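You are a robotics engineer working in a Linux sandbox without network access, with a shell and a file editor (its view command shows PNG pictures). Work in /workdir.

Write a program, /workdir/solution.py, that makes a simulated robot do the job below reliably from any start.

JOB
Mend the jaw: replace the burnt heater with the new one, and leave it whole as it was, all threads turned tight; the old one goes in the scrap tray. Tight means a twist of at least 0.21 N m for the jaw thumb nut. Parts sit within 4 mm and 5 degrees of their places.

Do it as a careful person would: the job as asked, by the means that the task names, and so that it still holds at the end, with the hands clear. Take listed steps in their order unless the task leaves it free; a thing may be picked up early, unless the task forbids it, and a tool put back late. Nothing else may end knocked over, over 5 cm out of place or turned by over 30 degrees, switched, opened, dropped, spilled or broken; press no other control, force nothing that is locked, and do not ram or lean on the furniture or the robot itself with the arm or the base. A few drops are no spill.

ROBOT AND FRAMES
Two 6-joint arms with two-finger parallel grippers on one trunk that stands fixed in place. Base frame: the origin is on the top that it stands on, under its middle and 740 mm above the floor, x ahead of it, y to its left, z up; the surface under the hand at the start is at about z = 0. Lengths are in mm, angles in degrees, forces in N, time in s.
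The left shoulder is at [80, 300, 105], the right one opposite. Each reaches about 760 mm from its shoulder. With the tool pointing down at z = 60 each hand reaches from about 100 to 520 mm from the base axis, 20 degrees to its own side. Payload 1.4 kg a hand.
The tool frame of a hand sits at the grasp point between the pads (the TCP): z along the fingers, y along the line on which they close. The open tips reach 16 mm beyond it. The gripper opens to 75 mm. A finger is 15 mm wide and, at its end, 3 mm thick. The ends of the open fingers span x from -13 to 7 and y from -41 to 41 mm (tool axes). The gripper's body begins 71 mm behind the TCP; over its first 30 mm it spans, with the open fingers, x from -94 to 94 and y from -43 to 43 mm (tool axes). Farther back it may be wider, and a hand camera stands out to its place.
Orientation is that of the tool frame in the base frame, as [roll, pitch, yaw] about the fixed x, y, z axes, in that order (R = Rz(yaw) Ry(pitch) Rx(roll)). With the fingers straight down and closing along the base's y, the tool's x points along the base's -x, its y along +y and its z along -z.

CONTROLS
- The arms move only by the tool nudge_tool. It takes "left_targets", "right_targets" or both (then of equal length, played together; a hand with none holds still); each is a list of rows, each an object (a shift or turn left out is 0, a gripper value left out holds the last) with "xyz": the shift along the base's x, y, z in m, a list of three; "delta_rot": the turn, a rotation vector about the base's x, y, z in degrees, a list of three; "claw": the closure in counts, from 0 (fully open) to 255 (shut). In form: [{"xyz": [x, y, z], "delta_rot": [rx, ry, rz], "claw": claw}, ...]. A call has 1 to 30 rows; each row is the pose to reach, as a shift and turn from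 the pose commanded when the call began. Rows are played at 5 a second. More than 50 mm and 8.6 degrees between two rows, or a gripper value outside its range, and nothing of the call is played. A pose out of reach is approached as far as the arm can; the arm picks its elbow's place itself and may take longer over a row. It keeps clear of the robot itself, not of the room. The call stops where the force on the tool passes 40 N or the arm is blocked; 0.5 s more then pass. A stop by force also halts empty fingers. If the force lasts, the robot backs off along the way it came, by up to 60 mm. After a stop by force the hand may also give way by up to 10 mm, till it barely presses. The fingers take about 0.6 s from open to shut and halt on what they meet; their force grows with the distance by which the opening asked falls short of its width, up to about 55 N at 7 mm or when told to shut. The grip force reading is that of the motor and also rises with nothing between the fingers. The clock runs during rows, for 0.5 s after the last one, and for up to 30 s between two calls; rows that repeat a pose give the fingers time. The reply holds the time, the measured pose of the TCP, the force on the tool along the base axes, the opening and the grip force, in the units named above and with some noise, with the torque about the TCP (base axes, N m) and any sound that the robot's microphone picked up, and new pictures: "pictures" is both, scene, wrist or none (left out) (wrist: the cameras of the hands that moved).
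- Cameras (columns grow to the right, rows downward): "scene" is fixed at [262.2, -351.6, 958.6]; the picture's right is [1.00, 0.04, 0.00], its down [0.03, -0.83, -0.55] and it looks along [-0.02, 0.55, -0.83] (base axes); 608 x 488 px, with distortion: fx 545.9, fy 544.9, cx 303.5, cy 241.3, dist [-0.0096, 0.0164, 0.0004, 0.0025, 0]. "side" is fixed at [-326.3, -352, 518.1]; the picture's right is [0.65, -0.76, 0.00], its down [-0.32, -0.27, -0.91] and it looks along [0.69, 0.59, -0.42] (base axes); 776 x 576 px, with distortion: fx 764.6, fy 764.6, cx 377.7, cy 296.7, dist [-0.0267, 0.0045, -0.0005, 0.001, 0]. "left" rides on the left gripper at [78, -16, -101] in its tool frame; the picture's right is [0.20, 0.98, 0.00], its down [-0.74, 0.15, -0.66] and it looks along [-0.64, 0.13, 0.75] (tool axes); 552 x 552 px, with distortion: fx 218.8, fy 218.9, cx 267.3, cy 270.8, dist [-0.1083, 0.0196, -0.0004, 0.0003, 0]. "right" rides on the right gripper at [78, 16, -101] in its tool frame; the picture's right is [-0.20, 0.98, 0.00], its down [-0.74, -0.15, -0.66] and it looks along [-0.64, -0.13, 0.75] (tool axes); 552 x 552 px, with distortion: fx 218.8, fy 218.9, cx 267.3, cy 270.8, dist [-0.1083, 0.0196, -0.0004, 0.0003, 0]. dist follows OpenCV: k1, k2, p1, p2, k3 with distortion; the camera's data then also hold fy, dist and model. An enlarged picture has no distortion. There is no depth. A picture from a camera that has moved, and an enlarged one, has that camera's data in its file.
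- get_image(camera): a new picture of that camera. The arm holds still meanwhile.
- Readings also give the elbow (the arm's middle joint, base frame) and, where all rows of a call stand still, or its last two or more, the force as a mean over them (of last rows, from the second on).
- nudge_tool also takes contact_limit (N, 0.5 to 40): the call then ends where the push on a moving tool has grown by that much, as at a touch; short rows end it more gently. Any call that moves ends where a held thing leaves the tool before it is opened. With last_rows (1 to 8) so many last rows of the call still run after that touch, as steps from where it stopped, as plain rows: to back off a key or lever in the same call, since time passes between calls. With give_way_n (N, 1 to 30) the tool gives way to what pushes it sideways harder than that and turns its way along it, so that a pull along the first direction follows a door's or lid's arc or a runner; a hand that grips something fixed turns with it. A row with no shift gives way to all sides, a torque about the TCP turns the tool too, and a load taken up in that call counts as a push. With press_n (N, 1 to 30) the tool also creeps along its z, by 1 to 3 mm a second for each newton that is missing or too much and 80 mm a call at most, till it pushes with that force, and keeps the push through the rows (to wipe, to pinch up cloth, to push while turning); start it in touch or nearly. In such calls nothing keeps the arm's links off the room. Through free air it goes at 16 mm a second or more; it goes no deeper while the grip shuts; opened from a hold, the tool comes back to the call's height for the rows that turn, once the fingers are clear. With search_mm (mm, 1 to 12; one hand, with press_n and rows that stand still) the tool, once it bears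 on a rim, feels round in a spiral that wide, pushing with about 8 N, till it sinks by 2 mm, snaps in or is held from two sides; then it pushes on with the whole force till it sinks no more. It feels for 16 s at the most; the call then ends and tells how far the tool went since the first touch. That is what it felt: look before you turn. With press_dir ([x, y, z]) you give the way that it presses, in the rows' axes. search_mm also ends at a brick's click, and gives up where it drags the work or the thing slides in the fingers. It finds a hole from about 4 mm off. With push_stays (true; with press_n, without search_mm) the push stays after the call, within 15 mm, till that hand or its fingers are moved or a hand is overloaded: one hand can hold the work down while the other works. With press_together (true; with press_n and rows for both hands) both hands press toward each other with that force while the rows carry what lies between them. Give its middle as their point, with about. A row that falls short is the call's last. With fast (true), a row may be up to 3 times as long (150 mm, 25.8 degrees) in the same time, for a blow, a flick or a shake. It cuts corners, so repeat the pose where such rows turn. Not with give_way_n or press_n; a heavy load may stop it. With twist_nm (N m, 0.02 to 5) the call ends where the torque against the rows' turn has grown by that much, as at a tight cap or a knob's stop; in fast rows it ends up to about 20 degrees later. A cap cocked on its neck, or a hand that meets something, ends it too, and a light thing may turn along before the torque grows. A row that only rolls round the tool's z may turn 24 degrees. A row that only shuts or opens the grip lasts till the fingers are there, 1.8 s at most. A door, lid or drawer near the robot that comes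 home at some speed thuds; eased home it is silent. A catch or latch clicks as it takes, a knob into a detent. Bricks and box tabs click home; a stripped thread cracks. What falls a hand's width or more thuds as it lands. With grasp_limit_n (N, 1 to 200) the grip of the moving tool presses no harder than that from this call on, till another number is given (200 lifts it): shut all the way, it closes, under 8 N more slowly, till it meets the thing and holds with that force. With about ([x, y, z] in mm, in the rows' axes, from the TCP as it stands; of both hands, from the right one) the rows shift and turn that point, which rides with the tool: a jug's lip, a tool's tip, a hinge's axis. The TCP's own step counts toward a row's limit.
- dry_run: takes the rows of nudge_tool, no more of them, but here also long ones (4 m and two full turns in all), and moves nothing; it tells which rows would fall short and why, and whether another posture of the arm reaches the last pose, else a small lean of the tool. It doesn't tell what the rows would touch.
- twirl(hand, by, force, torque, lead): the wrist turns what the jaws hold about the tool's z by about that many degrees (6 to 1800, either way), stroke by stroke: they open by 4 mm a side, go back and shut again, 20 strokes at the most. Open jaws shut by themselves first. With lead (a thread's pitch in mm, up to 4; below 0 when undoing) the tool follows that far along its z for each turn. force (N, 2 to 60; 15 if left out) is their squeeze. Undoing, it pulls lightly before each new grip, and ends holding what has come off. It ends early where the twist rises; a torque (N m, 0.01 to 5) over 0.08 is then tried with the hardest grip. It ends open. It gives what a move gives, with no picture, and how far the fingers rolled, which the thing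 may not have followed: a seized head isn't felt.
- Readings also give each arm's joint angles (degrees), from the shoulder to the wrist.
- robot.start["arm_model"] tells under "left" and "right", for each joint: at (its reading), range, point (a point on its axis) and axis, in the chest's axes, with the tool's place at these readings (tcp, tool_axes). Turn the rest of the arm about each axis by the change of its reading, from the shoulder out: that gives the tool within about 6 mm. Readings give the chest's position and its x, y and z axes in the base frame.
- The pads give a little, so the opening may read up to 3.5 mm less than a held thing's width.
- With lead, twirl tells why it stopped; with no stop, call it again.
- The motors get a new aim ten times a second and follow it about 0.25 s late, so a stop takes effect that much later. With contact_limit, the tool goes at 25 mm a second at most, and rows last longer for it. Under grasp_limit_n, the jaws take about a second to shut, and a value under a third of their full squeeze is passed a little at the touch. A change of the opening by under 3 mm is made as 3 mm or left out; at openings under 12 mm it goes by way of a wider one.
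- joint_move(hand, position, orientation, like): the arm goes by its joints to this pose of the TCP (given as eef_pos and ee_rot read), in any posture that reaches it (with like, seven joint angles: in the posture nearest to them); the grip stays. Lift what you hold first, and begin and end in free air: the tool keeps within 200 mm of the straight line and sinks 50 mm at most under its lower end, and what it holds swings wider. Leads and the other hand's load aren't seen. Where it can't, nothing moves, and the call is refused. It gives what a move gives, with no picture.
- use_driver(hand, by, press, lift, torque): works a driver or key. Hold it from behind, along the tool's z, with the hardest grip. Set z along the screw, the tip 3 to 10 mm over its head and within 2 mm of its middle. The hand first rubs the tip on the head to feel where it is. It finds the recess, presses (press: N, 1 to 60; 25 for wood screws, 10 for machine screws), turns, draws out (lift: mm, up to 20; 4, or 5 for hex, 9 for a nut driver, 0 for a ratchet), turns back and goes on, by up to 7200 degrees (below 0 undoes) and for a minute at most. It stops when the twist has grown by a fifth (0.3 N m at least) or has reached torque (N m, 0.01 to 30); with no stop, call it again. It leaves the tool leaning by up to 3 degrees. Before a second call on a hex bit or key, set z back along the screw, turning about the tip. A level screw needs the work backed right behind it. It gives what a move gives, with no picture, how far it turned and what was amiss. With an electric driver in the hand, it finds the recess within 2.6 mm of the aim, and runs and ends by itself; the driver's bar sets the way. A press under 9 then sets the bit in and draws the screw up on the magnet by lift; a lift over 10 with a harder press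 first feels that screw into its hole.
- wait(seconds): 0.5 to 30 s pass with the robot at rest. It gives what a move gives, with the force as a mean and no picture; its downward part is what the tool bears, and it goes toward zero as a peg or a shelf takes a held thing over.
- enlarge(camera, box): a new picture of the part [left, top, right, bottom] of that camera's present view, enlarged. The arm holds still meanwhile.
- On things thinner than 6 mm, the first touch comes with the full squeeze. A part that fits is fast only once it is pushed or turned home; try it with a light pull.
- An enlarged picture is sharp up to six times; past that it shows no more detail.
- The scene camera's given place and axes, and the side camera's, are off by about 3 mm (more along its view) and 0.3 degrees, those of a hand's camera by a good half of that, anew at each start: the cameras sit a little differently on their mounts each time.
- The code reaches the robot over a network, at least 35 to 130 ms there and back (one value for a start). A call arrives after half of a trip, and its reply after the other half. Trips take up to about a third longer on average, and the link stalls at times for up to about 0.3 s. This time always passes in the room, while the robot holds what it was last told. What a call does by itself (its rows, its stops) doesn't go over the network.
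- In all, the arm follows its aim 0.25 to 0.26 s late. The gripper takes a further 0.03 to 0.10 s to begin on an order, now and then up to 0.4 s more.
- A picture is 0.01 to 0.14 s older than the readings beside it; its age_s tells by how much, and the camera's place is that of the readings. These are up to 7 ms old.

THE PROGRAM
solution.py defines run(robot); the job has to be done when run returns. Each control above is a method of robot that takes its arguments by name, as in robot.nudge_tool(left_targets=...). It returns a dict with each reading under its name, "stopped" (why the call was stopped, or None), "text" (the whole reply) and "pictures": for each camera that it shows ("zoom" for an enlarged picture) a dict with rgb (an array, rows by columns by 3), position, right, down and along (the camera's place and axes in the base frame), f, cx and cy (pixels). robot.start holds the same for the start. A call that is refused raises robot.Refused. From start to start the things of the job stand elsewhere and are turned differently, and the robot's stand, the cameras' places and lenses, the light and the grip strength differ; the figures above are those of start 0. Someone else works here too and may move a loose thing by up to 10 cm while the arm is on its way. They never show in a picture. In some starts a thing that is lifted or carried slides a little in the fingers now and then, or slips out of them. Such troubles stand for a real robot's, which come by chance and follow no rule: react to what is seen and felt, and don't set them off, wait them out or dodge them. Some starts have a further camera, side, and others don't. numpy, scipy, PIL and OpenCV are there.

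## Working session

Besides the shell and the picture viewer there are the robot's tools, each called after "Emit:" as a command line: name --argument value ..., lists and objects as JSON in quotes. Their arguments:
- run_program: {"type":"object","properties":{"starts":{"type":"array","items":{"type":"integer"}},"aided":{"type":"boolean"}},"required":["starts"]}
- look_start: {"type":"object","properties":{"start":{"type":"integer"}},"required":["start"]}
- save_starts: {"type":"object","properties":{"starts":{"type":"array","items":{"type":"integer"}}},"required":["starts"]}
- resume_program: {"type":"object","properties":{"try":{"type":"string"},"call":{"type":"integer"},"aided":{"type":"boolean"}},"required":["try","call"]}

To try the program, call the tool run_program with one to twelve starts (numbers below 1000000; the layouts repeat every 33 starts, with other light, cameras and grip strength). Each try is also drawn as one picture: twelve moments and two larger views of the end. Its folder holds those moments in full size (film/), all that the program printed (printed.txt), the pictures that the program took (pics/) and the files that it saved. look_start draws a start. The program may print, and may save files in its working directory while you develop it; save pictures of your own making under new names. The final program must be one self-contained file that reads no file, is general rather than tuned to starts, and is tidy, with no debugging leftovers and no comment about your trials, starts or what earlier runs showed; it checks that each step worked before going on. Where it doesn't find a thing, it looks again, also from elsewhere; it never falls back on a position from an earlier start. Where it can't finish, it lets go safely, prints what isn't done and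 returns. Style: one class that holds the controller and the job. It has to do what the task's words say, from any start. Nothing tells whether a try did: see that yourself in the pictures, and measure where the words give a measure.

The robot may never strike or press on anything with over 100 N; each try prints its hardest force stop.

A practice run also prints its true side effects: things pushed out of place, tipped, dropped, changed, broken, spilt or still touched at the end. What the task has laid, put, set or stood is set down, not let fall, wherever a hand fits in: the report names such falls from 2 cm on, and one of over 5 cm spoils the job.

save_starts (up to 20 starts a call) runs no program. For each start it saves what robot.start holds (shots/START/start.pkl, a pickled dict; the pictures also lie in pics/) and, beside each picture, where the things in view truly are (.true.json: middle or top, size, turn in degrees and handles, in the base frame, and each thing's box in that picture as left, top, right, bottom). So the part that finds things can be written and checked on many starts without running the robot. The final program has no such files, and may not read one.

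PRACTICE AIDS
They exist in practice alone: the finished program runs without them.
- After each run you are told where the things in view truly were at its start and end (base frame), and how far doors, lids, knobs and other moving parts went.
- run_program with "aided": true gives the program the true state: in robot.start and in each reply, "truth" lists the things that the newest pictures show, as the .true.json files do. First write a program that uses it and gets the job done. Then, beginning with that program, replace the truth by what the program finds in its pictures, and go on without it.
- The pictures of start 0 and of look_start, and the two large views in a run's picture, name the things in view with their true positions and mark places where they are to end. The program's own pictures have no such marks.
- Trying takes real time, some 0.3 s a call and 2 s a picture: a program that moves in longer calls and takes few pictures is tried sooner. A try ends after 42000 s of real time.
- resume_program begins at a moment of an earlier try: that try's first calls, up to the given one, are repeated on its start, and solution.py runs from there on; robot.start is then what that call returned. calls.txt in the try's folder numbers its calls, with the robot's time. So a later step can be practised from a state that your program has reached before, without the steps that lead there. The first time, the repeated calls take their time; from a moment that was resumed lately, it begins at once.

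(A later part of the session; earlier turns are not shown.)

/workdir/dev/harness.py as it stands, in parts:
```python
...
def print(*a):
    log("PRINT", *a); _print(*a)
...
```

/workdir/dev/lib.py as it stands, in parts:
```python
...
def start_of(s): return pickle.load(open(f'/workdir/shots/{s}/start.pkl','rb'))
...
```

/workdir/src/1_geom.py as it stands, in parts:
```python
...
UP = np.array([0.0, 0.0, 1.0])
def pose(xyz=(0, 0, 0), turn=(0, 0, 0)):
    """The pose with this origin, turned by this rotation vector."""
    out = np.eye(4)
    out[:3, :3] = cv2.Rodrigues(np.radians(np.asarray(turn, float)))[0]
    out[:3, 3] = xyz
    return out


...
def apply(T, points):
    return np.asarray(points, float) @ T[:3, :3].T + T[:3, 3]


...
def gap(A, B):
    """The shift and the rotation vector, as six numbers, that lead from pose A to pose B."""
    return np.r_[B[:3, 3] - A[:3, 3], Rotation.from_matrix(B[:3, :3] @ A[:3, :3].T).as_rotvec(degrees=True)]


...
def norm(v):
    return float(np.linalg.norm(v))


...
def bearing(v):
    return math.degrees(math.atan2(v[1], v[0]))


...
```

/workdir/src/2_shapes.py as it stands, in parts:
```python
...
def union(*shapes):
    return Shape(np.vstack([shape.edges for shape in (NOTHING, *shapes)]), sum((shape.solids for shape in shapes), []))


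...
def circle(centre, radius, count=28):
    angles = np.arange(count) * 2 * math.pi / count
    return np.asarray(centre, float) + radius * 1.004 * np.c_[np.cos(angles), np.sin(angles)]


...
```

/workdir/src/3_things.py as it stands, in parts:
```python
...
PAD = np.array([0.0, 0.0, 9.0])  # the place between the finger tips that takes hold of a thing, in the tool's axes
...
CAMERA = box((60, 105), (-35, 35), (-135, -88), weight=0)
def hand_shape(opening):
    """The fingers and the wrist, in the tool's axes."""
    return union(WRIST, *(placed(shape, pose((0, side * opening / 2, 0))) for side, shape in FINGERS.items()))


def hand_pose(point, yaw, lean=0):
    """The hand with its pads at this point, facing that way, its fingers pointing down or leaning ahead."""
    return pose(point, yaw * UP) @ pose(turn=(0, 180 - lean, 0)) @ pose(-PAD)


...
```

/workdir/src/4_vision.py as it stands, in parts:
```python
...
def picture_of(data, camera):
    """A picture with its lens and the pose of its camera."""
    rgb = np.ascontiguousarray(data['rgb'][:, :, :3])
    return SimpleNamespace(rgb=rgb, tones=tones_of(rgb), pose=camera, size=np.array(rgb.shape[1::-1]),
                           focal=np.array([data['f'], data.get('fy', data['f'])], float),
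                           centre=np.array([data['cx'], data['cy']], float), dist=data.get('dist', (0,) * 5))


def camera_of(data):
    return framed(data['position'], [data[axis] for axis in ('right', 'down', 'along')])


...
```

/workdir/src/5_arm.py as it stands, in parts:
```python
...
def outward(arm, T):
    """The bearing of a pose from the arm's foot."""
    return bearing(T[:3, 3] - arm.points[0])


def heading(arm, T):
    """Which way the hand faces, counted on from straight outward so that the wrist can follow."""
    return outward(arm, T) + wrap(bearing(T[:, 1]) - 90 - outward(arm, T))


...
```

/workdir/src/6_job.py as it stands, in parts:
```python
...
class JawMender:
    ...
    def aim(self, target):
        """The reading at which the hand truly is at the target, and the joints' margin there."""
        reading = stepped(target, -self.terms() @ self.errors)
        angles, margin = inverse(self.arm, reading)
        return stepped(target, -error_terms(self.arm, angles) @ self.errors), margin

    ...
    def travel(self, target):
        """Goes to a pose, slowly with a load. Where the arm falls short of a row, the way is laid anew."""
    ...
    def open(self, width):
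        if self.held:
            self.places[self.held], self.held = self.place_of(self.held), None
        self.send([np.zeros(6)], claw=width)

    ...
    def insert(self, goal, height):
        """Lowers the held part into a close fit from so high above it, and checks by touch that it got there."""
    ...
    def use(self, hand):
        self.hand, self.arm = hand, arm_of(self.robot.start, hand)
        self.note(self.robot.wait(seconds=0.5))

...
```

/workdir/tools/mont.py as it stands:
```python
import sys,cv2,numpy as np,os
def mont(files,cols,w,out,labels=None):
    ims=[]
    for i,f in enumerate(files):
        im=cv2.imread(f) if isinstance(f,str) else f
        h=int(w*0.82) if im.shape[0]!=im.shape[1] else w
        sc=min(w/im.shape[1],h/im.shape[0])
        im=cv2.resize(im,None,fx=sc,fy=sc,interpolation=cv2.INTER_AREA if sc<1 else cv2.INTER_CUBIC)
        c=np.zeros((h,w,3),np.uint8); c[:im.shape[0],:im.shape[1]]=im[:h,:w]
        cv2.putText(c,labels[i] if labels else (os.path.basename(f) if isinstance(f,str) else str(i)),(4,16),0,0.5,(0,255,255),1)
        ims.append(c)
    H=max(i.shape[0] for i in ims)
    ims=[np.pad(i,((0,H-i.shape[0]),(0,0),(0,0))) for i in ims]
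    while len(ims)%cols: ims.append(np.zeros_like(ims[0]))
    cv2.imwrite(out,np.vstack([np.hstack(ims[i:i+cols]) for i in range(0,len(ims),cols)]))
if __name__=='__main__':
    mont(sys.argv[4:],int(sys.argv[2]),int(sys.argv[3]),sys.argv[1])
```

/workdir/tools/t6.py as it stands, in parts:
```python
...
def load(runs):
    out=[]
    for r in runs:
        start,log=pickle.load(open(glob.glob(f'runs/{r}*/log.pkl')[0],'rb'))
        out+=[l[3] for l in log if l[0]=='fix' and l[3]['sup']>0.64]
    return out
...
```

```bash
cd /workdir && for r in 6 7 36 39 27; do echo "=== $r"; grep -B7 -m3 "PRINT the arm was stopped" runs/028_start$r/trace.txt | cut -c1-420 | tail -26; done
```

```text
=== 6
 > travel
    way z [72 72 51 51 51 51 51 51 51 51 51 51 51 51 51 51 65 65 65 65 63 61 61 57 51 51 51 51]
    30 rows [ 77.93 102.31 -22.82  -4.04   5.9   -0.45]   -> #441 t511.4 J[ 153.31 -161.76   69.7 ] z[ 4.96 21.1 ] yaw -268.3 F[-4.9, -5.1, 10.7] Tz 0.28 w13.7 g49.5 left hand out of reach, approached as far as the arm can: row 5 (row 5: the arm would meet the robot's body; short by 4.0 mm and 0.0 degrees)
    way z [70 70 51 51 51 51 51 51 51 51 51 51 51 51 51 51 66 66 66 65 65 60 59 56 51 51 51 51]
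    30 rows [ 82.14 103.18 -18.46  -3.3    3.85  -0.91]   -> #442 t512.7 J[ 153.32 -161.76   69.7 ] z[ 4.96 21.1 ] yaw -268.3 F[-4.1, -3.9, 11.3] Tz 0.31 w13.7 g48.5 left hand out of reach, approached as far as the arm can: row 2 (row 2: the arm would meet the robot's body; short by 5.0 mm and 0.0 degrees)
    way z [70 70 51 51 51 51 51 51 51 51 51 51 51 51 51 51 66 66 66 65 65 60 59 56 51 51 51 51]
    30 rows [ 82.14 103.18 -18.46  -3.3    3.85  -0.91]   -> #443 t514.0 J[ 153.32 -161.75   69.55] z[ 4.96 21.1 ] yaw -268.3 F[-4.3, -4.5, 11.0] Tz 0.24 w13.7 g48.2 left hand out of reach, approached as far as the arm can: row 2 (row 2: the arm would meet the robot's body; short by 5.0 mm and 0.0 degrees)
PRINT the arm was stopped on its way
--
 > travel
    way z [70 70 51 51 51 51 51 51 51 51 51 51 51 51 51 51 66 66 66 65 65 60 59 56 51 51 51 51]
    30 rows [ 82.15 103.17 -18.36  -3.3    3.85  -0.91]   -> #444 t515.7 J[ 152.74 -161.47   69.96] z[ 5.29 21.09] yaw -267.8 F[-5.3, -2.8, 10.5] Tz 0.29 w13.7 g47.9 left hand out of reach, approached as far as the arm can: row 2 (row 2: the arm would meet the robot's body; short by 4.0 mm and 0.0 degrees)
    way z [70 70 51 51 51 51 51 51 51 51 51 51 51 51 51 51 66 66 66 65 65 60 59 56 51 51 51 51]
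    30 rows [ 82.19 103.06 -18.44  -3.15   3.54  -1.2 ]   -> #445 t517.1 J[ 152.74 -161.33   69.96] z[ 5.39 21.1 ] yaw -267.8 F[-4.4, -4.1, 10.5] Tz 0.3 w13.7 g48.0 left hand out of reach, approached as far as the arm can: row 2 (row 2: the arm would meet the robot's body; short by 5.0 mm and 0.0 degrees)
    way z [70 70 51 51 51 51 51 51 51 51 51 51 51 51 51 51 66 66 66 65 65 60 59 56 51 51 51 51]
    30 rows [ 82.14 103.1  -18.42  -3.12   3.5   -1.19]   -> #446 t518.4 J[ 152.74 -161.33   69.86] z[ 5.39 21.1 ] yaw -267.8 F[-5.7, -4.7, 9.5] Tz 0.28 w13.7 g48.3 left hand out of reach, approached as far as the arm can: row 2 (row 2: the arm would meet the robot's body; short by 5.0 mm and 0.0 degrees)
PRINT the arm was stopped on its way
--
 > travel
    way z [70 70 51 51 51 51 51 51 51 51 51 51 51 51 51 51 66 66 66 65 65 60 59 56 51 51 51 51]
    30 rows [ 82.14 103.1  -18.32  -3.12   3.5   -1.19]   -> #447 t520.3 J[ 151.94 -161.15   69.86] z[ 6.   21.12] yaw -267.4 F[-7.4, -4.7, 9.9] Tz 0.36 w13.7 g48.5 left hand out of reach, approached as far as the arm can: row 3 (row 3: the arm would meet the robot's body; short by 7.0 mm and 0.0 degrees)
    way z [70 70 51 51 51 51 51 51 51 51 51 51 51 51 51 51 66 66 66 65 65 60 60 56 51 51 51 51]
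    30 rows [ 82.22 102.81 -17.95  -2.87   3.07  -1.44]   -> #448 t521.6 J[ 151.96 -161.07   70.11] z[ 5.99 21.13] yaw -267.4 F[-6.3, -4.9, 6.9] Tz 0.32 w13.7 g48.6 left hand out of reach, approached as far as the arm can: row 2 (row 2: the arm would meet the robot's body; short by 5.0 mm and 0.0 degrees)
    way z [70 70 51 51 51 51 51 51 51 51 51 51 51 51 51 51 66 66 66 65 65 60 60 56 51 51 51 51]
    30 rows [ 82.23 102.88 -18.15  -2.86   3.07  -1.44]   -> #449 t523.0 J[ 151.96 -161.07   70.11] z[ 5.99 21.13] yaw -267.4 F[-5.8, -4.7, 5.6] Tz 0.31 w13.7 g48.6 left hand out of reach, approached as far as the arm can: row 2 (row 2: the arm would meet the robot's body; short by 5.0 mm and 0.0 degrees)
PRINT the arm was stopped on its way
=== 7
 > travel
    way z [159 159 159 159 159 159 159 159 159 159 159 159]
    30 rows [ 42.08  16.63  85.96  22.18 -37.06  77.12]   -> #940 t1257.2 J[-179.83 -190.25  120.22] z[-28.3  -18.48] yaw 33.1 F[-0.7, 0.0, -0.7] Tz 0.01 w42.2 g0.1 right hand out of reach, approached as far as the arm can: row 3 (row 3: joint 4 at its end (1 is at the shoulder); short by 15.0 mm and 0.0 degrees)
    way z [159 159 159 159 159 159 159 159 159 159 159 159]
    29 rows [ 41.68  16.43  33.45  22.09 -36.97  76.98]   -> #941 t1258.4 J[-179.9  -190.46  120.62] z[-28.3  -18.48] yaw 33.1 F[0.2, -0.8, -0.6] Tz -0.01 w42.2 g0.1 right hand out of reach, approached as far as the arm can: row 1 (row 1: joint 4 at its end (1 is at the shoulder); short by 19.0 mm and 0.0 degrees)
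    way z [159 159 159 159 159 159 159 159 159 159 159 159]
    29 rows [ 41.88  16.53  33.05  22.09 -36.97  76.98]   -> #942 t1259.6 J[-180.2  -190.02  121.04] z[-28.24 -18.43] yaw 33.1 F[0.5, -0.1, -1.4] Tz 0.0 w42.2 g0.1 right hand out of reach, approached as far as the arm can: row 1 (row 1: joint 4 at its end (1 is at the shoulder); short by 19.0 mm and 0.0 degrees)
PRINT the arm was stopped on its way
--
 > travel
    way z [159 159 159 159 159 159 159 159 159 159 159 159]
    30 rows [ 41.78  16.03  32.65  22.04 -36.88  77.  ]   -> #945 t1262.5 J[-181.14 -190.49  122.95] z[-28.31 -18.08] yaw 33.1 F[1.4, 0.2, 0.6] Tz 0.0 w42.2 g0.0 right hand out of reach, approached as far as the arm can: row 1 (row 1: joint 4 at its end (1 is at the shoulder); short by 18.0 mm and 0.0 degrees)
    way z [159 159 159 159 159 159 159 159 159 159 159 159]
    30 rows [ 42.79  15.73  30.85  21.56 -36.9   76.91]   -> #946 t1263.6 J[-181.14 -190.49  122.95] z[-28.31 -18.08] yaw 33.1 F[0.1, -0.9, 0.3] Tz -0.02 w42.2 g0.1 right hand out of reach, approached as far as the arm can: row 1 (row 1: joint 4 at its end (1 is at the shoulder); short by 18.0 mm and 0.0 degrees)
    way z [159 159 159 159 159 159 159 159 159 159 159 159]
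    30 rows [ 42.79  15.73  30.85  21.56 -36.9   76.91]   -> #947 t1264.8 J[-182.39 -190.56  122.96] z[-28.29 -18.11] yaw 33.1 F[-0.3, -1.2, -0.4] Tz 0.03 w42.2 g0.0 right hand out of reach, approached as far as the arm can: row 1 (row 1: joint 4 at its end (1 is at the shoulder); short by 18.0 mm and 0.0 degrees)
PRINT the arm was stopped on its way
--
 > travel
    way z [159 159 159 159 159 159 159 159 159 159 159 159 159 159 159 159 159 159]
    30 rows [ 27.54   8.93  30.32  43.81 -33.12  89.18]   -> #950 t1267.9 J[-182.68 -190.14  123.35] z[-28.39 -18.1 ] yaw 33.0 F[-1.1, -0.2, -0.7] Tz -0.01 w42.2 g0.1 right hand out of reach, approached as far as the arm can: row 1 (row 1: joint 4 at its end (1 is at the shoulder); short by 18.0 mm and 0.0 degrees)
    way z [159 159 159 159 159 159 159 159 159 159 159 159 159 159 159 159 159 159]
    30 rows [ 27.53   8.69  29.93  43.88 -33.13  89.24]   -> #951 t1269.4 J[-182.61 -190.07  123.47] z[-28.33 -18.06] yaw 33.0 F[0.4, -0.5, -0.3] Tz 0.03 w42.2 g0.2 right hand out of reach, approached as far as the arm can: row 1 (row 1: joint 4 at its end (1 is at the shoulder); short by 18.0 mm and 0.0 degrees)
    way z [159 159 159 159 159 159 159 159 159 159 159 159 159 159 159 159 159 159]
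    30 rows [ 27.47   8.69  29.82  43.81 -33.14  89.23]   -> #952 t1270.9 J[-183.79 -189.48  124.41] z[-28.3  -17.98] yaw 33.0 F[0.6, -0.7, 0.0] Tz 0.0 w42.2 g0.0 right hand out of reach, approached as far as the arm can: row 1 (row 1: joint 4 at its end (1 is at the shoulder); short by 18.0 mm and 0.0 degrees)
PRINT the arm was stopped on its way
=== 36
INJECT second nut 17 of 42
    way z [32 32 32 32 32 32 32 32 32 32 34 34 35 35 35 35 43 43 43]
    30 rows [-15.7  -50.43   0.09 -55.34  -1.37  82.5 ]   -> #928 t1302.0 J[-121.18 -113.95   31.11] z[18.09 32.33] yaw 74.1 F[0.5, 0.9, -0.3] Tz -0.03 w26.8 g54.0
    way z [31 31 31 31 31 31 33 34 34 34 34 35 35 35 35 43 43 43]
    30 rows [-12.16 -45.85   0.26 -59.49   1.66  66.99]   -> #929 t1303.2 J[-121.18 -113.95   31.11] z[18.09 32.33] yaw 74.1 F[0.5, 0.6, -0.3] Tz -0.05 w26.8 g53.8 right hand out of reach, approached as far as the arm can: row 2 (row 2: the arm would meet the robot's body; short by 2.0 mm and 4.0 degrees)
    way z [31 31 31 31 31 31 33 34 34 34 34 35 35 35 35 43 43 43]
    30 rows [-12.16 -45.85   0.26 -59.49   1.66  66.99]   -> #930 t1304.4 J[-121.18 -113.95   31.11] z[18.09 32.33] yaw 74.1 F[0.1, 1.4, 0.7] Tz -0.08 w26.8 g54.1 right hand out of reach, approached as far as the arm can: row 2 (row 2: the arm would meet the robot's body; short by 2.0 mm and 4.0 degrees)
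PRINT the arm was stopped on its way
--
 > travel
    way z [31 31 31 31 31 31 33 34 34 34 34 35 35 35 35 43 43 43]
    30 rows [-12.16 -45.85   0.26 -59.49   1.66  66.99]   -> #931 t1307.8 J[-121.25 -113.88   31.11] z[18.09 32.33] yaw 74.1 F[0.1, 1.1, -1.4] Tz -0.04 w26.8 g54.3 right hand out of reach, approached as far as the arm can: row 2 (row 2: the arm would meet the robot's body; short by 2.0 mm and 4.0 degrees)
    way z [31 31 31 31 31 31 33 34 34 34 34 35 35 35 35 43 43 43]
    30 rows [-12.16 -45.92   0.26 -59.49   1.66  66.99]   -> #932 t1308.9 J[-121.25 -113.88   31.1 ] z[18.09 32.33] yaw 74.1 F[-0.9, 0.0, 0.2] Tz -0.05 w26.8 g54.3 right hand out of reach, approached as far as the arm can: row 2 (row 2: the arm would meet the robot's body; short by 2.0 mm and 4.0 degrees)
    way z [31 31 31 31 31 31 33 34 34 34 34 35 35 35 35 43 43 43]
    30 rows [-12.16 -45.92   0.26 -59.49   1.66  66.99]   -> #933 t1310.2 J[-121.25 -113.88   31.1 ] z[18.1  32.41] yaw 74.0 F[0.2, 0.4, -0.2] Tz -0.09 w26.8 g54.2 right hand out of reach, approached as far as the arm can: row 2 (row 2: the arm would meet the robot's body; short by 2.0 mm and 4.0 degrees)
PRINT the arm was stopped on its way
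--
 > travel
    way z [31 31 31 31 31 31 33 34 34 34 34 35 35 35 35 43 43 43]
    30 rows [-12.16 -45.92   0.26 -59.57   1.65  66.98]   -> #934 t1313.6 J[-121.25 -113.88   31.1 ] z[18.1  32.41] yaw 74.0 F[-0.2, 1.5, 0.1] Tz -0.1 w26.8 g54.1 right hand out of reach, approached as far as the arm can: row 2 (row 2: the arm would meet the robot's body; short by 2.0 mm and 4.0 degrees)
    way z [31 31 31 31 31 31 33 34 34 34 34 35 35 35 35 43 43 43]
    30 rows [-12.16 -45.92   0.26 -59.57   1.65  66.98]   -> #935 t1314.8 J[-121.25 -113.88   31.12] z[18.09 32.41] yaw 74.0 F[0.5, 1.7, -0.6] Tz -0.05 w26.8 g54.3 right hand out of reach, approached as far as the arm can: row 2 (row 2: the arm would meet the robot's body; short by 2.0 mm and 4.0 degrees)
    way z [31 31 31 31 31 31 33 34 34 34 34 35 35 35 35 43 43 43]
    30 rows [-12.16 -45.92   0.26 -59.57   1.65  66.98]   -> #936 t1316.0 J[-121.25 -113.88   31.13] z[18.09 32.41] yaw 74.0 F[0.1, 1.6, 0.2] Tz -0.05 w26.8 g53.8 right hand out of reach, approached as far as the arm can: row 2 (row 2: the arm would meet the robot's body; short by 2.0 mm and 4.0 degrees)
PRINT the arm was stopped on its way
=== 39
 > travel
    way z [158 158 158 158 158 158 158 158 158 158  57]
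    23 rows [ -24.93    3.24 -102.83  -27.75   21.63  -64.59]   -> #996 t1159.5 J[ 177.03 -165.69  157.78] z[28.66 -7.72] yaw -8.8 F[-0.3, -0.3, 0.0] Tz 0.03 w41.9 g0.1 left hand out of reach, approached as far as the arm can: row 17 (row 17: joint 4 at its end (1 is at the shoulder); short by 2.0 mm and 4.0 degrees)
    way z [158 158 158 158 158 158  57]
    14 rows [  -4.63    1.9  -100.31   -6.58    3.76   -9.61]   -> #997 t1162.1 J[ 179.14 -166.25  156.14] z[29.85 -8.37] yaw -11.6 F[-0.4, -0.5, 0.5] Tz 0.02 w41.9 g0.1 left hand out of reach, approached as far as the arm can: row 8 (row 8: joint 4 at its end (1 is at the shoulder); short by 3.0 mm and 4.0 degrees)
    way z [156 156 156 156 156  57]
    9 rows [ -2.51   3.21 -98.53  -4.59   2.75  -7.08]   -> #998 t1163.8 J[ 180.9  -168.77  154.77] z[30.61 -9.06] yaw -13.8 F[0.6, -0.4, 0.8] Tz -0.01 w41.9 g0.1 left hand out of reach, approached as far as the arm can: row 4 (row 4: joint 4 at its end (1 is at the shoulder); short by 4.0 mm and 4.0 degrees)
PRINT the arm was stopped on its way
--
 > travel
    way z [160 160 160 160 160 160 160 160 160 160 160 160 159]
    25 rows [-125.47 -148.23    0.23    6.68    0.32 -120.66]   -> #1119 t1345.6 J[ 221.61 -157.93  164.66] z[-3.92  2.01] yaw 14.7 F[13.4, 9.1, 3.2] Tz 0.57 w41.5 g0.0 left hand out of reach, approached as far as the arm can: row 23 (row 23: the arm would meet the robot's body; short by 13.0 mm and 7.0 degrees) the left forearm leant on something, up to 9 N
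    way z [165 165 165 165 159]
    6 rows [-32.13 -45.62  -8.5   -3.51   5.84 -14.77]   -> #1120 t1347.0 J[ 237.49 -156.31  158.26] z[6.78 6.19] yaw 10.9 F[11.0, 5.4, -1.2] Tz 0.16 w41.7 g0.0 left hand out of reach, approached as far as the arm can: row 4 (row 4: the arm would meet the robot's body; short by 21.0 mm and 6.0 degrees) the left forearm leant on something, up to 26 N
    way z [159 159 159 159]
    5 rows [-22.46 -33.81   3.14   6.46  -0.11 -10.8 ]   -> #1121 t1348.0 J[ 236.77 -156.46  159.19] z[6.53 5.94] yaw 10.7 F[9.4, 5.2, -2.1] Tz 0.15 w41.7 g0.0 left hand out of reach, approached as far as the arm can: row 2 (row 2: the arm would meet the robot's body; short by 10.0 mm and 3.0 degrees) the left forearm leant on something, up to 24 N
PRINT the arm was stopped on its way
--
 > travel
    way z [159 159 159 159 159 159 159 159 159 159 159 159 159]
    25 rows [-126.76 -148.12    0.46    6.6     0.32 -120.57]   -> #1193 t1454.3 J[ 222.69 -157.46  164.26] z[-3.28  2.  ] yaw 15.2 F[13.4, 8.7, 2.9] Tz 0.55 w41.5 g0.1 left hand out of reach, approached as far as the arm can: row 22 (row 22: the arm would meet the robot's body; short by 4.0 mm and 2.0 degrees)
    way z [164 164 164 164 159]
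    6 rows [-31.62 -44.63  -7.76  -3.12   5.34 -15.29]   -> #1194 t1455.8 J[ 238.38 -154.49  158.43] z[6.94 6.54] yaw 11.3 F[10.4, 6.9, -0.8] Tz 0.26 w41.6 g0.0 left hand out of reach, approached as far as the arm can: row 4 (row 4: the arm would meet the robot's body; short by 21.0 mm and 6.0 degrees) the left forearm leant on something, up to 18 N
    way z [159 159 159 159]
    5 rows [-23.06 -31.92   3.1    6.84   0.   -11.11]   -> #1195 t1456.8 J[ 238.17 -154.71  158.64] z[6.84 6.53] yaw 11.3 F[9.4, 7.8, -1.3] Tz 0.17 w41.6 g0.0 left hand out of reach, approached as far as the arm can: row 2 (row 2: the arm would meet the robot's body; short by 10.0 mm and 3.0 degrees) the left forearm leant on something, up to 17 N
PRINT the arm was stopped on its way
=== 27
 > set_down 20
 > travel
INJECT first nut 0 of 30
    way z [111 111 111 102 102 102 102 102  87  67  57  48  48  48  48]
    30 rows [ -27.09 -126.28  -57.74   -1.64   -1.82  -34.94]   -> #195 t213.3 J[ 48.9   18.95 112.76] z[-0.37  0.02] yaw -187.6 F[-0.4, 0.6, 0.1] Tz 0.07 w26.9 g50.7
    way z [113 113 111 102 102 102 102 101  86  64  55  48  48  48  48]
    30 rows [ -28.89 -122.47  -64.33   -1.91   -0.93  -34.02]   -> #196 t218.4 J[ 56.72  12.12 103.13] z[-11.71  17.3 ] yaw -206.5 F[-4.5, -0.1, 13.2] Tz 0.05 w27.3 g51.4 stops so far: 1, the hardest at 47 N stopped in row 21 (right hand): the force on the tool passed its limit at 47 N (the readings are from after the stop); the commanded pose is now the measured one
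PRINT the arm was stopped on its way
--
 > travel
    way z [159 159 159 159 159 159 159 159 159 159 159 159 159 159 159  56]
    19 rows [-311.27   90.75 -106.3     3.17   17.      6.54]   -> #529 t667.5 J[-499.94 -141.74  162.41] z[-17.13  -1.76] yaw -160.7 F[1.4, -2.1, 0.3] Tz 0.01 w28.1 g0.1 right hand out of reach, approached as far as the arm can: row 12 (row 12: the arm would meet the robot's body; short by 25.0 mm and 2.0 degrees) the right forearm leant on something, up to 9 N stops so far: 1, the hardest at 47 N
    way z [162 162 162 162 162 162 162  56]
    11 rows [ -95.02   22.87 -107.3    -2.56    4.12    1.94]   -> #530 t668.6 J[-500.08 -141.74  162.41] z[-17.13  -1.76] yaw -160.7 F[2.7, -1.9, -0.6] Tz -0.04 w28.1 g0.1 right hand out of reach, approached as far as the arm can: row 2 (row 2: the arm would meet the robot's body; short by 15.0 mm and 1.0 degrees) the right forearm leant on something, up to 9 N stops so far: 1, the hardest at 47 N
    way z [162 162 162 162 162 162 162  56]
    11 rows [ -94.92   22.77 -107.3    -2.56    4.12    1.94]   -> #531 t669.8 J[-500.08 -141.74  162.51] z[-17.13  -1.76] yaw -160.7 F[1.3, -1.7, -0.4] Tz 0.02 w28.1 g0.1 right hand out of reach, approached as far as the arm can: row 2 (row 2: the arm would meet the robot's body; short by 16.0 mm and 1.0 degrees) the right forearm leant on something, up to 9 N stops so far: 1, the hardest at 47 N
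PRINT the arm was stopped on its way
--
 > travel
    way z [159 159 159 159 159 159 159 159 159 159 159 159 159]
    30 rows [ -5.17  21.52  76.22  42.51  -5.18 -72.06]   -> #780 t1015.1 J[ -89.53 -164.49  125.42] z[33.96 -0.02] yaw -180.0 F[0.3, 0.1, -0.1] Tz 0.01 w42.1 g0.1 right hand out of reach, approached as far as the arm can: row 2 (row 2: joint 4 at its end (1 is at the shoulder); short by 5.0 mm and 0.0 degrees) stops so far: 1, the hardest at 47 N
    way z [159 159 159 159 159 159 159 159 159 159 159 159 159]
    30 rows [ -5.66  22.82  28.15  43.32  -3.8  -75.83]   -> #781 t1016.4 J[ -89.75 -164.28  125.92] z[33.88 -0.02] yaw -180.0 F[0.9, -0.1, -0.3] Tz -0.01 w42.1 g0.0 right hand out of reach, approached as far as the arm can: row 1 (row 1: joint 4 at its end (1 is at the shoulder); short by 17.0 mm and 0.0 degrees) stops so far: 1, the hardest at 47 N
    way z [159 159 159 159 159 159 159 159 159 159 159 159 159]
    30 rows [ -5.66  22.55  27.65  43.23  -3.79 -75.85]   -> #782 t1017.7 J[ -89.67 -164.19  126.55] z[33.89  0.02] yaw -180.1 F[-0.7, -0.2, -1.0] Tz 0.03 w42.1 g0.1 right hand out of reach, approached as far as the arm can: row 1 (row 1: joint 4 at its end (1 is at the shoulder); short by 16.0 mm and 0.0 degrees) stops so far: 1, the hardest at 47 N
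PRINT the arm was stopped on its way
```

```bash
cd /workdir && ls runs/028_start39/film | head -20; python3 - <<'E'
import sys; sys.path.insert(0,'/workdir/tools')
from mont import mont
import cv2,glob
fs=['start0/pics/000_side.png','start0/pics/000_scene.png']+sorted(glob.glob('runs/028_start39/film/*'))[-4:]
print(fs)
mont([cv2.imread(f) for f in fs],3,650,'view/m1.png',[f[-20:] for f in fs])
E
python3 -c "
import pickle
class Refused(Exception): pass
s=pickle.load(open('/workdir/shots/0/start.pkl','rb')); import pprint; pprint.pprint(s['arm_model']['left'],width=200)"
```

```text
00_0s.png
01_510s.png
02_949s.png
03_1582s.png
04_2061s.png
05_2297s.png
06_2538s.png
07_2704s.png
08_2928s.png
09_3174s.png
10_3247s.png
11_3362s.png
['start0/pics/000_side.png', 'start0/pics/000_scene.png', 'runs/028_start39/film/08_2928s.png', 'runs/028_start39/film/09_3174s.png', 'runs/028_start39/film/10_3247s.png', 'runs/028_start39/film/11_3362s.png']
{'at': [0.3, 24.85, 0.01, 72.77, 82.23, 89.67, 0.43],
 'axis': [[0.0, 0.0, -1.0], [0.0053, 1.0, 0.0], [0.0, 0.0, 0.0], [0.0053, 1.0, 0.0], [0.0053, 1.0, 0.0], [1.0, -0.0053, 0.0025], [-0.0024, 0.0057, 1.0]],
 'point': [[60.0, 300.0, -40.9], [80.0, 299.9, 0.0], [80.0, 299.9, 0.0], [190.9, 299.3, 239.6], [441.7, 298.0, 266.6], [481.4, 297.8, 192.7], [442.0, 297.8, 157.3]],
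 'range': [[-148.0, 173.0], [-88.0, 118.0], [0.0, 0.0], [2.0, 175.0], [-88.0, 88.0], [2.0, 178.0], [-118.0, 118.0]],
 'slides': [False, False, False, False, False, False, False],
 'tcp': [398.3, 296.9, 26.2],
 'tool_axes': [[-1.0, -0.0023, -0.0024], [-0.0023, 1.0, -0.0057], [0.0024, -0.0057, -1.0]]}
```

View /workdir/view/m1.png

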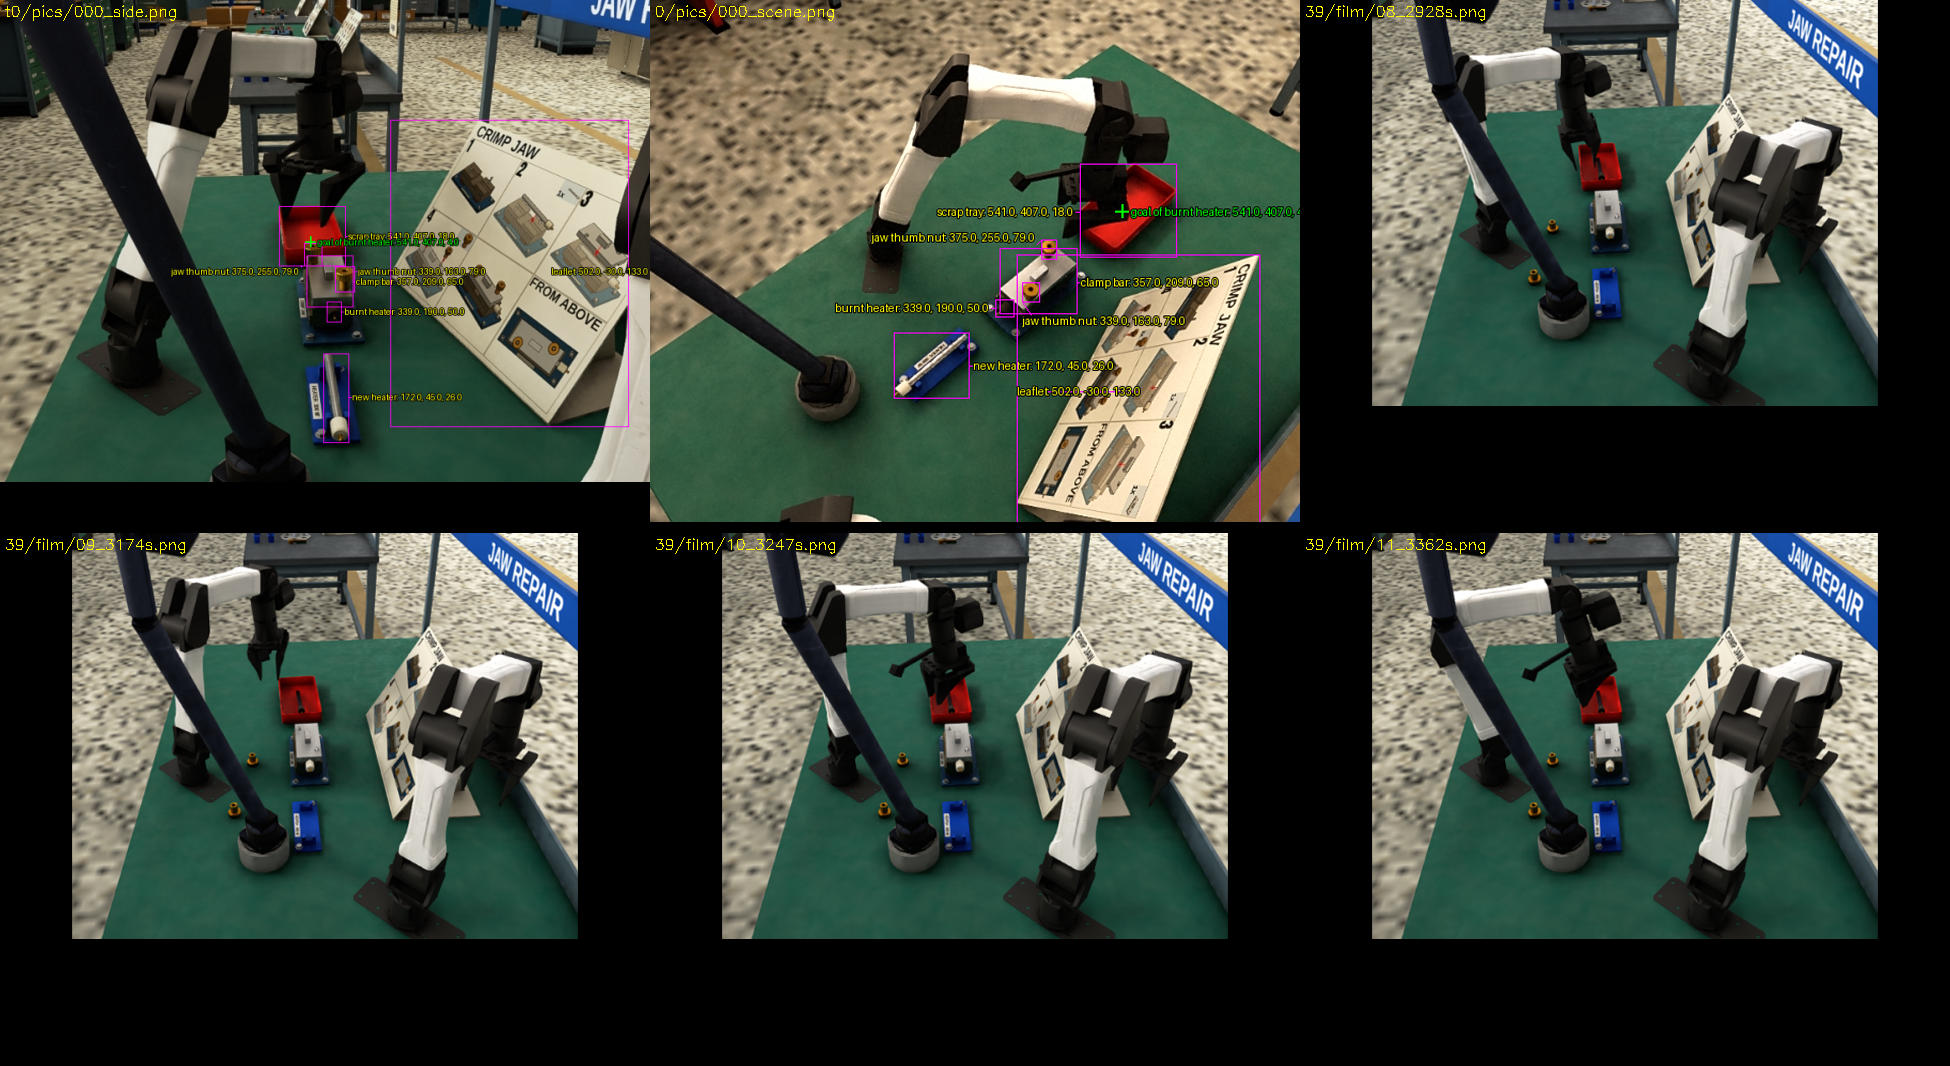

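```bash
cd /workdir/dev && cat > s_dry.py <<'E'
def script(job, checkpoint):
    rng = np.random.default_rng(0); out = []
    job.use('left'); foot = job.arm.points[0] * (1, 1, 0)
    job.travel(hand_pose((300, 300, 180), 0, 10))
    while len(out) < 900:
        if len(out) % 3:
            b = math.radians(rng.uniform(-90, 40)); p = foot + rng.uniform(100, 280) * np.array([math.cos(b), math.sin(b), 0])
        else:
            p = np.array([rng.uniform(-60, 160), rng.uniform(-80, 170), 0])
        p[2] = rng.choice([15, 30, 60, 100, 150])
        T = hand_pose(p, bearing(p - foot) + rng.uniform(-120, 120), rng.choice([0, 0, 20, 36, -20, -36]))
        if job.aim(T)[1] < 3: continue
        hub = hand_pose((300, 300, 180), heading(job.arm, T) - outward(job.arm, T), 0)
        rows = [gap(job.reading, U) for U in (hub, T)]
        try: text = job.robot.dry_run(left_targets=[{'xyz': list(s[:3] / 1000), 'delta_rot': list(s[3:])} for s in rows])['text']
        except job.robot.Refused as e: text = 'refused ' + str(e)
        out.append((T, text))
        if len(out) < 12: print(text[:400])
    pickle.dump((job.arm, out), open('dry.pkl', 'wb'))
E
cd .. && ./mk dry; cd dev; python3 - <<'E'
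from lib import *
st=start_of(0); P={c:picture_of(st['pictures'][c],camera_of(st['pictures'][c])) for c in ('side','scene')}
def plane(p,a,b):
    r=[p.pose[:3,:3]@np.r_[(np.array(u)-p.centre)/p.focal,1] for u in (a,b)]; n=np.cross(*r); n/=norm(n); return n,n@p.pose[:3,3]
n1,d1=plane(P['side'],np.array((236,425))*776/650,np.array((60,70))*776/650)
n2,d2=plane(P['scene'],np.array((160,358))*608/650,np.array((0,245))*608/650)
for z in (90,200,300,400,500): print(z,np.linalg.solve([n1,n2,UP],[d1,d2,z]))
E
```

```text
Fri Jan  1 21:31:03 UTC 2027
90 [-5.74 14.05 90.  ]
200 [-44.05  13.13 200.  ]
300 [-78.89  12.29 300.  ]
400 [-113.72   11.45  400.  ]
500 [-148.55   10.62  500.  ]
```

Emit:
run_program --starts '[0]' --aided true

```text
start 0: the program ran to its end; ended at 47 s after 902 calls; force stops 0; side effects: none; picture: runs/029_start0/film.png
truly, at the start (base frame, mm): new heater middle [172.0, 45.0, 26.0], turned -45.0 degrees; clamp bar middle [357.0, 209.0, 65.0], turned -135.0 degrees; jaw thumb nut middle [375.0, 255.0, 79.0], turned -135.0 degrees; jaw thumb nut middle [339.0, 163.0, 79.0], turned -135.0 degrees; burnt heater middle [339.0, 190.0, 50.0], turned -34.0 degrees; scrap tray top [541.0, 407.0, 4.0], turned -133.0 degrees; scrap tray middle [541.0, 407.0, 18.0], turned -133.0 degrees; leaflet middle [502.0, -30.0, 133.0], turned -119.0 degrees
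truly, at the end (base frame, mm): new heater middle [172.0, 45.0, 26.0], turned -45.0 degrees; clamp bar middle [357.0, 209.0, 65.0], turned -135.0 degrees; jaw thumb nut middle [375.0, 255.0, 79.0], turned -135.0 degrees; jaw thumb nut middle [339.0, 163.0, 79.0], turned -135.0 degrees; burnt heater middle [339.0, 190.0, 50.0], turned -34.0 degrees; scrap tray top [541.0, 407.0, 4.0], turned -133.0 degrees; scrap tray middle [541.0, 407.0, 18.0], turned -133.0 degrees; leaflet middle [502.0, -30.0, 133.0], turned -119.0 degrees
left hand would fall short: row 1, 2 (row 1: joint 4 at its end (1 is at the shoulder); short by 2.0 mm and 31.0 degrees; no clear posture reaches the last pose from here; it does with the tool turned by [6.0, 14.0, 0.0] degrees about the base axes)
left hand would fall short: row 1 (row 1: joint 4 at its end (1 is at the shoulder); short by 4.0 mm and 7.0 degrees; another posture of the arm reaches the last pose)
left hand would fall short: row 1 (row 1: joint 4 at its end (1 is at the shoulder); short by 2.0 mm and 32.0 degrees; another posture of the arm reaches the last pose)
left hand would fall short: row 1 (row 1: joint 4 at its end (1 is at the shoulder); short by 1.0 mm and 5.0 degrees; another posture of the arm reaches the last pose)
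left hand would fall short: row 1, 2 (row 1: joint 4 at its end (1 is at the shoulder); short by 2.0 mm and 7.0 degrees; another posture of the arm reaches the last pose)
left hand would fall short: row 1 (row 1: joint 4 at its end (1 is at the shoulder); short by 3.0 mm and 23.0 degrees; another posture of the arm reaches the last pose)
left hand would fall short: row 1, 2 (row 1: joint 4 at its end (1 is at the shoulder); short by 3.0 mm and 7.0 degrees; another posture of the arm reaches the last pose)
left hand would fall short: row 1 (row 1: joint 4 at its end (1 is at the shoulder); short by 2.0 mm and 7.0 degrees; another posture of the arm reaches the last pose)
left hand would fall short: row 1 (row 1: joint 4 at its end (1 is at the shoulder); short by 2.0 mm and 8.0 degrees; another posture of the arm reaches the last pose)
left hand would fall short: row 1 (row 1: joint 4 at its end (1 is at the shoulder); short by 2.0 mm and 7.0 degrees; another posture of the arm reaches the last pose)
left hand would fall short: row 1, 2 (row 1: joint 4 at its end (1 is at the shoulder); short by 3.0 mm and 12.0 degrees; no clear posture reaches the last pose from here; it does with the tool turned by [-9.0, 12.0, 0.0] degrees about the base axes)
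calls 902 pics 0 clock 3.3 real 96
```

```bash
cd /workdir/dev && sed -i 's/hub = hand_pose((300, 300, 180), heading(job.arm, T) - outward(job.arm, T), 0)/hub = hand_pose((330, 260, 50), np.clip(heading(job.arm, T) - outward(job.arm, T), -110, 110) - 8, 0)/; s/len(out) < 900/len(out) < 2100/; s/if len(out) < 12/if len(out) < 4/' s_dry.py && cd .. && ./mk dry
```

```text
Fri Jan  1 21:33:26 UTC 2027
```

Emit:
run_program --starts '[0]' --aided true

```text
start 0: the program ran to its end; ended at 105 s after 2102 calls; force stops 0; side effects: none; picture: runs/030_start0/film.png
truly, at the start (base frame, mm): new heater middle [172.0, 45.0, 26.0], turned -45.0 degrees; clamp bar middle [357.0, 209.0, 65.0], turned -135.0 degrees; jaw thumb nut middle [375.0, 255.0, 79.0], turned -135.0 degrees; jaw thumb nut middle [339.0, 163.0, 79.0], turned -135.0 degrees; burnt heater middle [339.0, 190.0, 50.0], turned -34.0 degrees; scrap tray top [541.0, 407.0, 4.0], turned -133.0 degrees; scrap tray middle [541.0, 407.0, 18.0], turned -133.0 degrees; leaflet middle [502.0, -30.0, 133.0], turned -119.0 degrees
truly, at the end (base frame, mm): new heater middle [172.0, 45.0, 26.0], turned -45.0 degrees; clamp bar middle [357.0, 209.0, 65.0], turned -135.0 degrees; jaw thumb nut middle [375.0, 255.0, 79.0], turned -135.0 degrees; jaw thumb nut middle [339.0, 163.0, 79.0], turned -135.0 degrees; burnt heater middle [339.0, 190.0, 50.0], turned -34.0 degrees; scrap tray top [541.0, 407.0, 4.0], turned -133.0 degrees; scrap tray middle [541.0, 407.0, 18.0], turned -133.0 degrees; leaflet middle [502.0, -30.0, 133.0], turned -119.0 degrees
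left hand would fall short: row 2 (row 2: joint 6 at its end (1 is at the shoulder); short by 131.0 mm and 97.0 degrees; no clear posture reaches the last pose from here; it does with the tool turned by [6.0, 14.0, 0.0] degrees about the base axes)
every row is in reach
every row is in reach
calls 2102 pics 0 clock 3.3 real 216
```

```bash
cd /workdir/dev && cat > t_dry.py <<'E'
from lib import *
import re,collections
arm,out=pickle.load(open('/workdir/runs/030_start0/dry.pkl','rb'))
print(collections.Counter(re.sub(r'-?\d+\.\d+','#',t)[:150] for T,t in out).most_common(12))
E
python3 t_dry.py
```

```text
[('every row is in reach', 1432), ("left hand would fall short: row 2 (row 2: the arm would meet the robot's body; short by # mm and # degrees; no clear posture reaches the last pose fro", 511), ("left hand would fall short: row 2 (row 2: the arm would meet the robot's body; short by # mm and # degrees; another posture of the arm reaches the las", 72), ('left hand would fall short: row 2 (row 2: joint 6 at its end (1 is at the shoulder); short by # mm and # degrees; no clear posture reaches the last po', 54), ('left hand would fall short: row 2 (row 2: joint 6 at its end (1 is at the shoulder); short by # mm and # degrees; another posture of the arm reaches t', 26), ('left hand would fall short: row 2 (row 2: joint 4, 6 at its end (1 is at the shoulder); short by # mm and # degrees; no clear posture reaches the last', 2), ('left hand would fall short: row 2 (row 2: joint 4, 6 at its end (1 is at the shoulder); short by # mm and # degrees; another posture of the arm reache', 2), ('left hand would fall short: row 2 (row 2: joint 4 at its end (1 is at the shoulder); short by # mm and # degrees; no clear posture reaches the last po', 1)]
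```

```bash
cd /workdir/dev && cat > t_dry.py <<'E'
from lib import *
import re,collections
arm,out=pickle.load(open('/workdir/runs/030_start0/dry.pkl','rb'))
D=[(T,'body' in t,'no clear' in t) for T,t in out if 'every' in t or 'body' in t]
D=[(T,b) for T,b,n in D if not b or n]
body=union(hand_shape(75),CAMERA)
im=np.full((1000,1500,3),255,np.uint8)
leans=(0,20,36,-20,-36)
for T,b in D:
    lean=round(-math.degrees(math.atan2(*( (pose(turn=-(bearing(T[:,1])-90)*UP)@T)[[0,2],2]*(1,-1))))*-1)
    k=leans.index(min(leans,key=lambda l:abs(l-lean))); o=np.array((k%3*500,k//3*500)); p=apply(T,PAD)
    c=o+(np.array((p[0]+100,480-p[1]))*(1,0.85)).astype(int); a=math.radians(bearing(T[:,1])-90)
    col=(0,0,255) if b else (0,150,0); cv2.circle(im,tuple(map(int,c)),2+int(p[2]/40),col,1); cv2.line(im,tuple(map(int,c)),(int(c[0]+10*math.cos(a)),int(c[1]-10*math.sin(a))),col,1)
for k,l in enumerate(leans):
    o=np.array((k%3*500,k//3*500)); cv2.putText(im,f'lean {l}',tuple(map(int,o+20)),0,0.6,(0,0,0))
    for p in ((0,0),(60,300)): cv2.circle(im,tuple(map(int,o+np.array((p[0]+100,480-p[1]))*(1,0.85))),6,(0,0,0),-1)
cv2.imwrite('/workdir/view/m1.png',im)
E
python3 t_dry.py
```

```text
(no output)
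```

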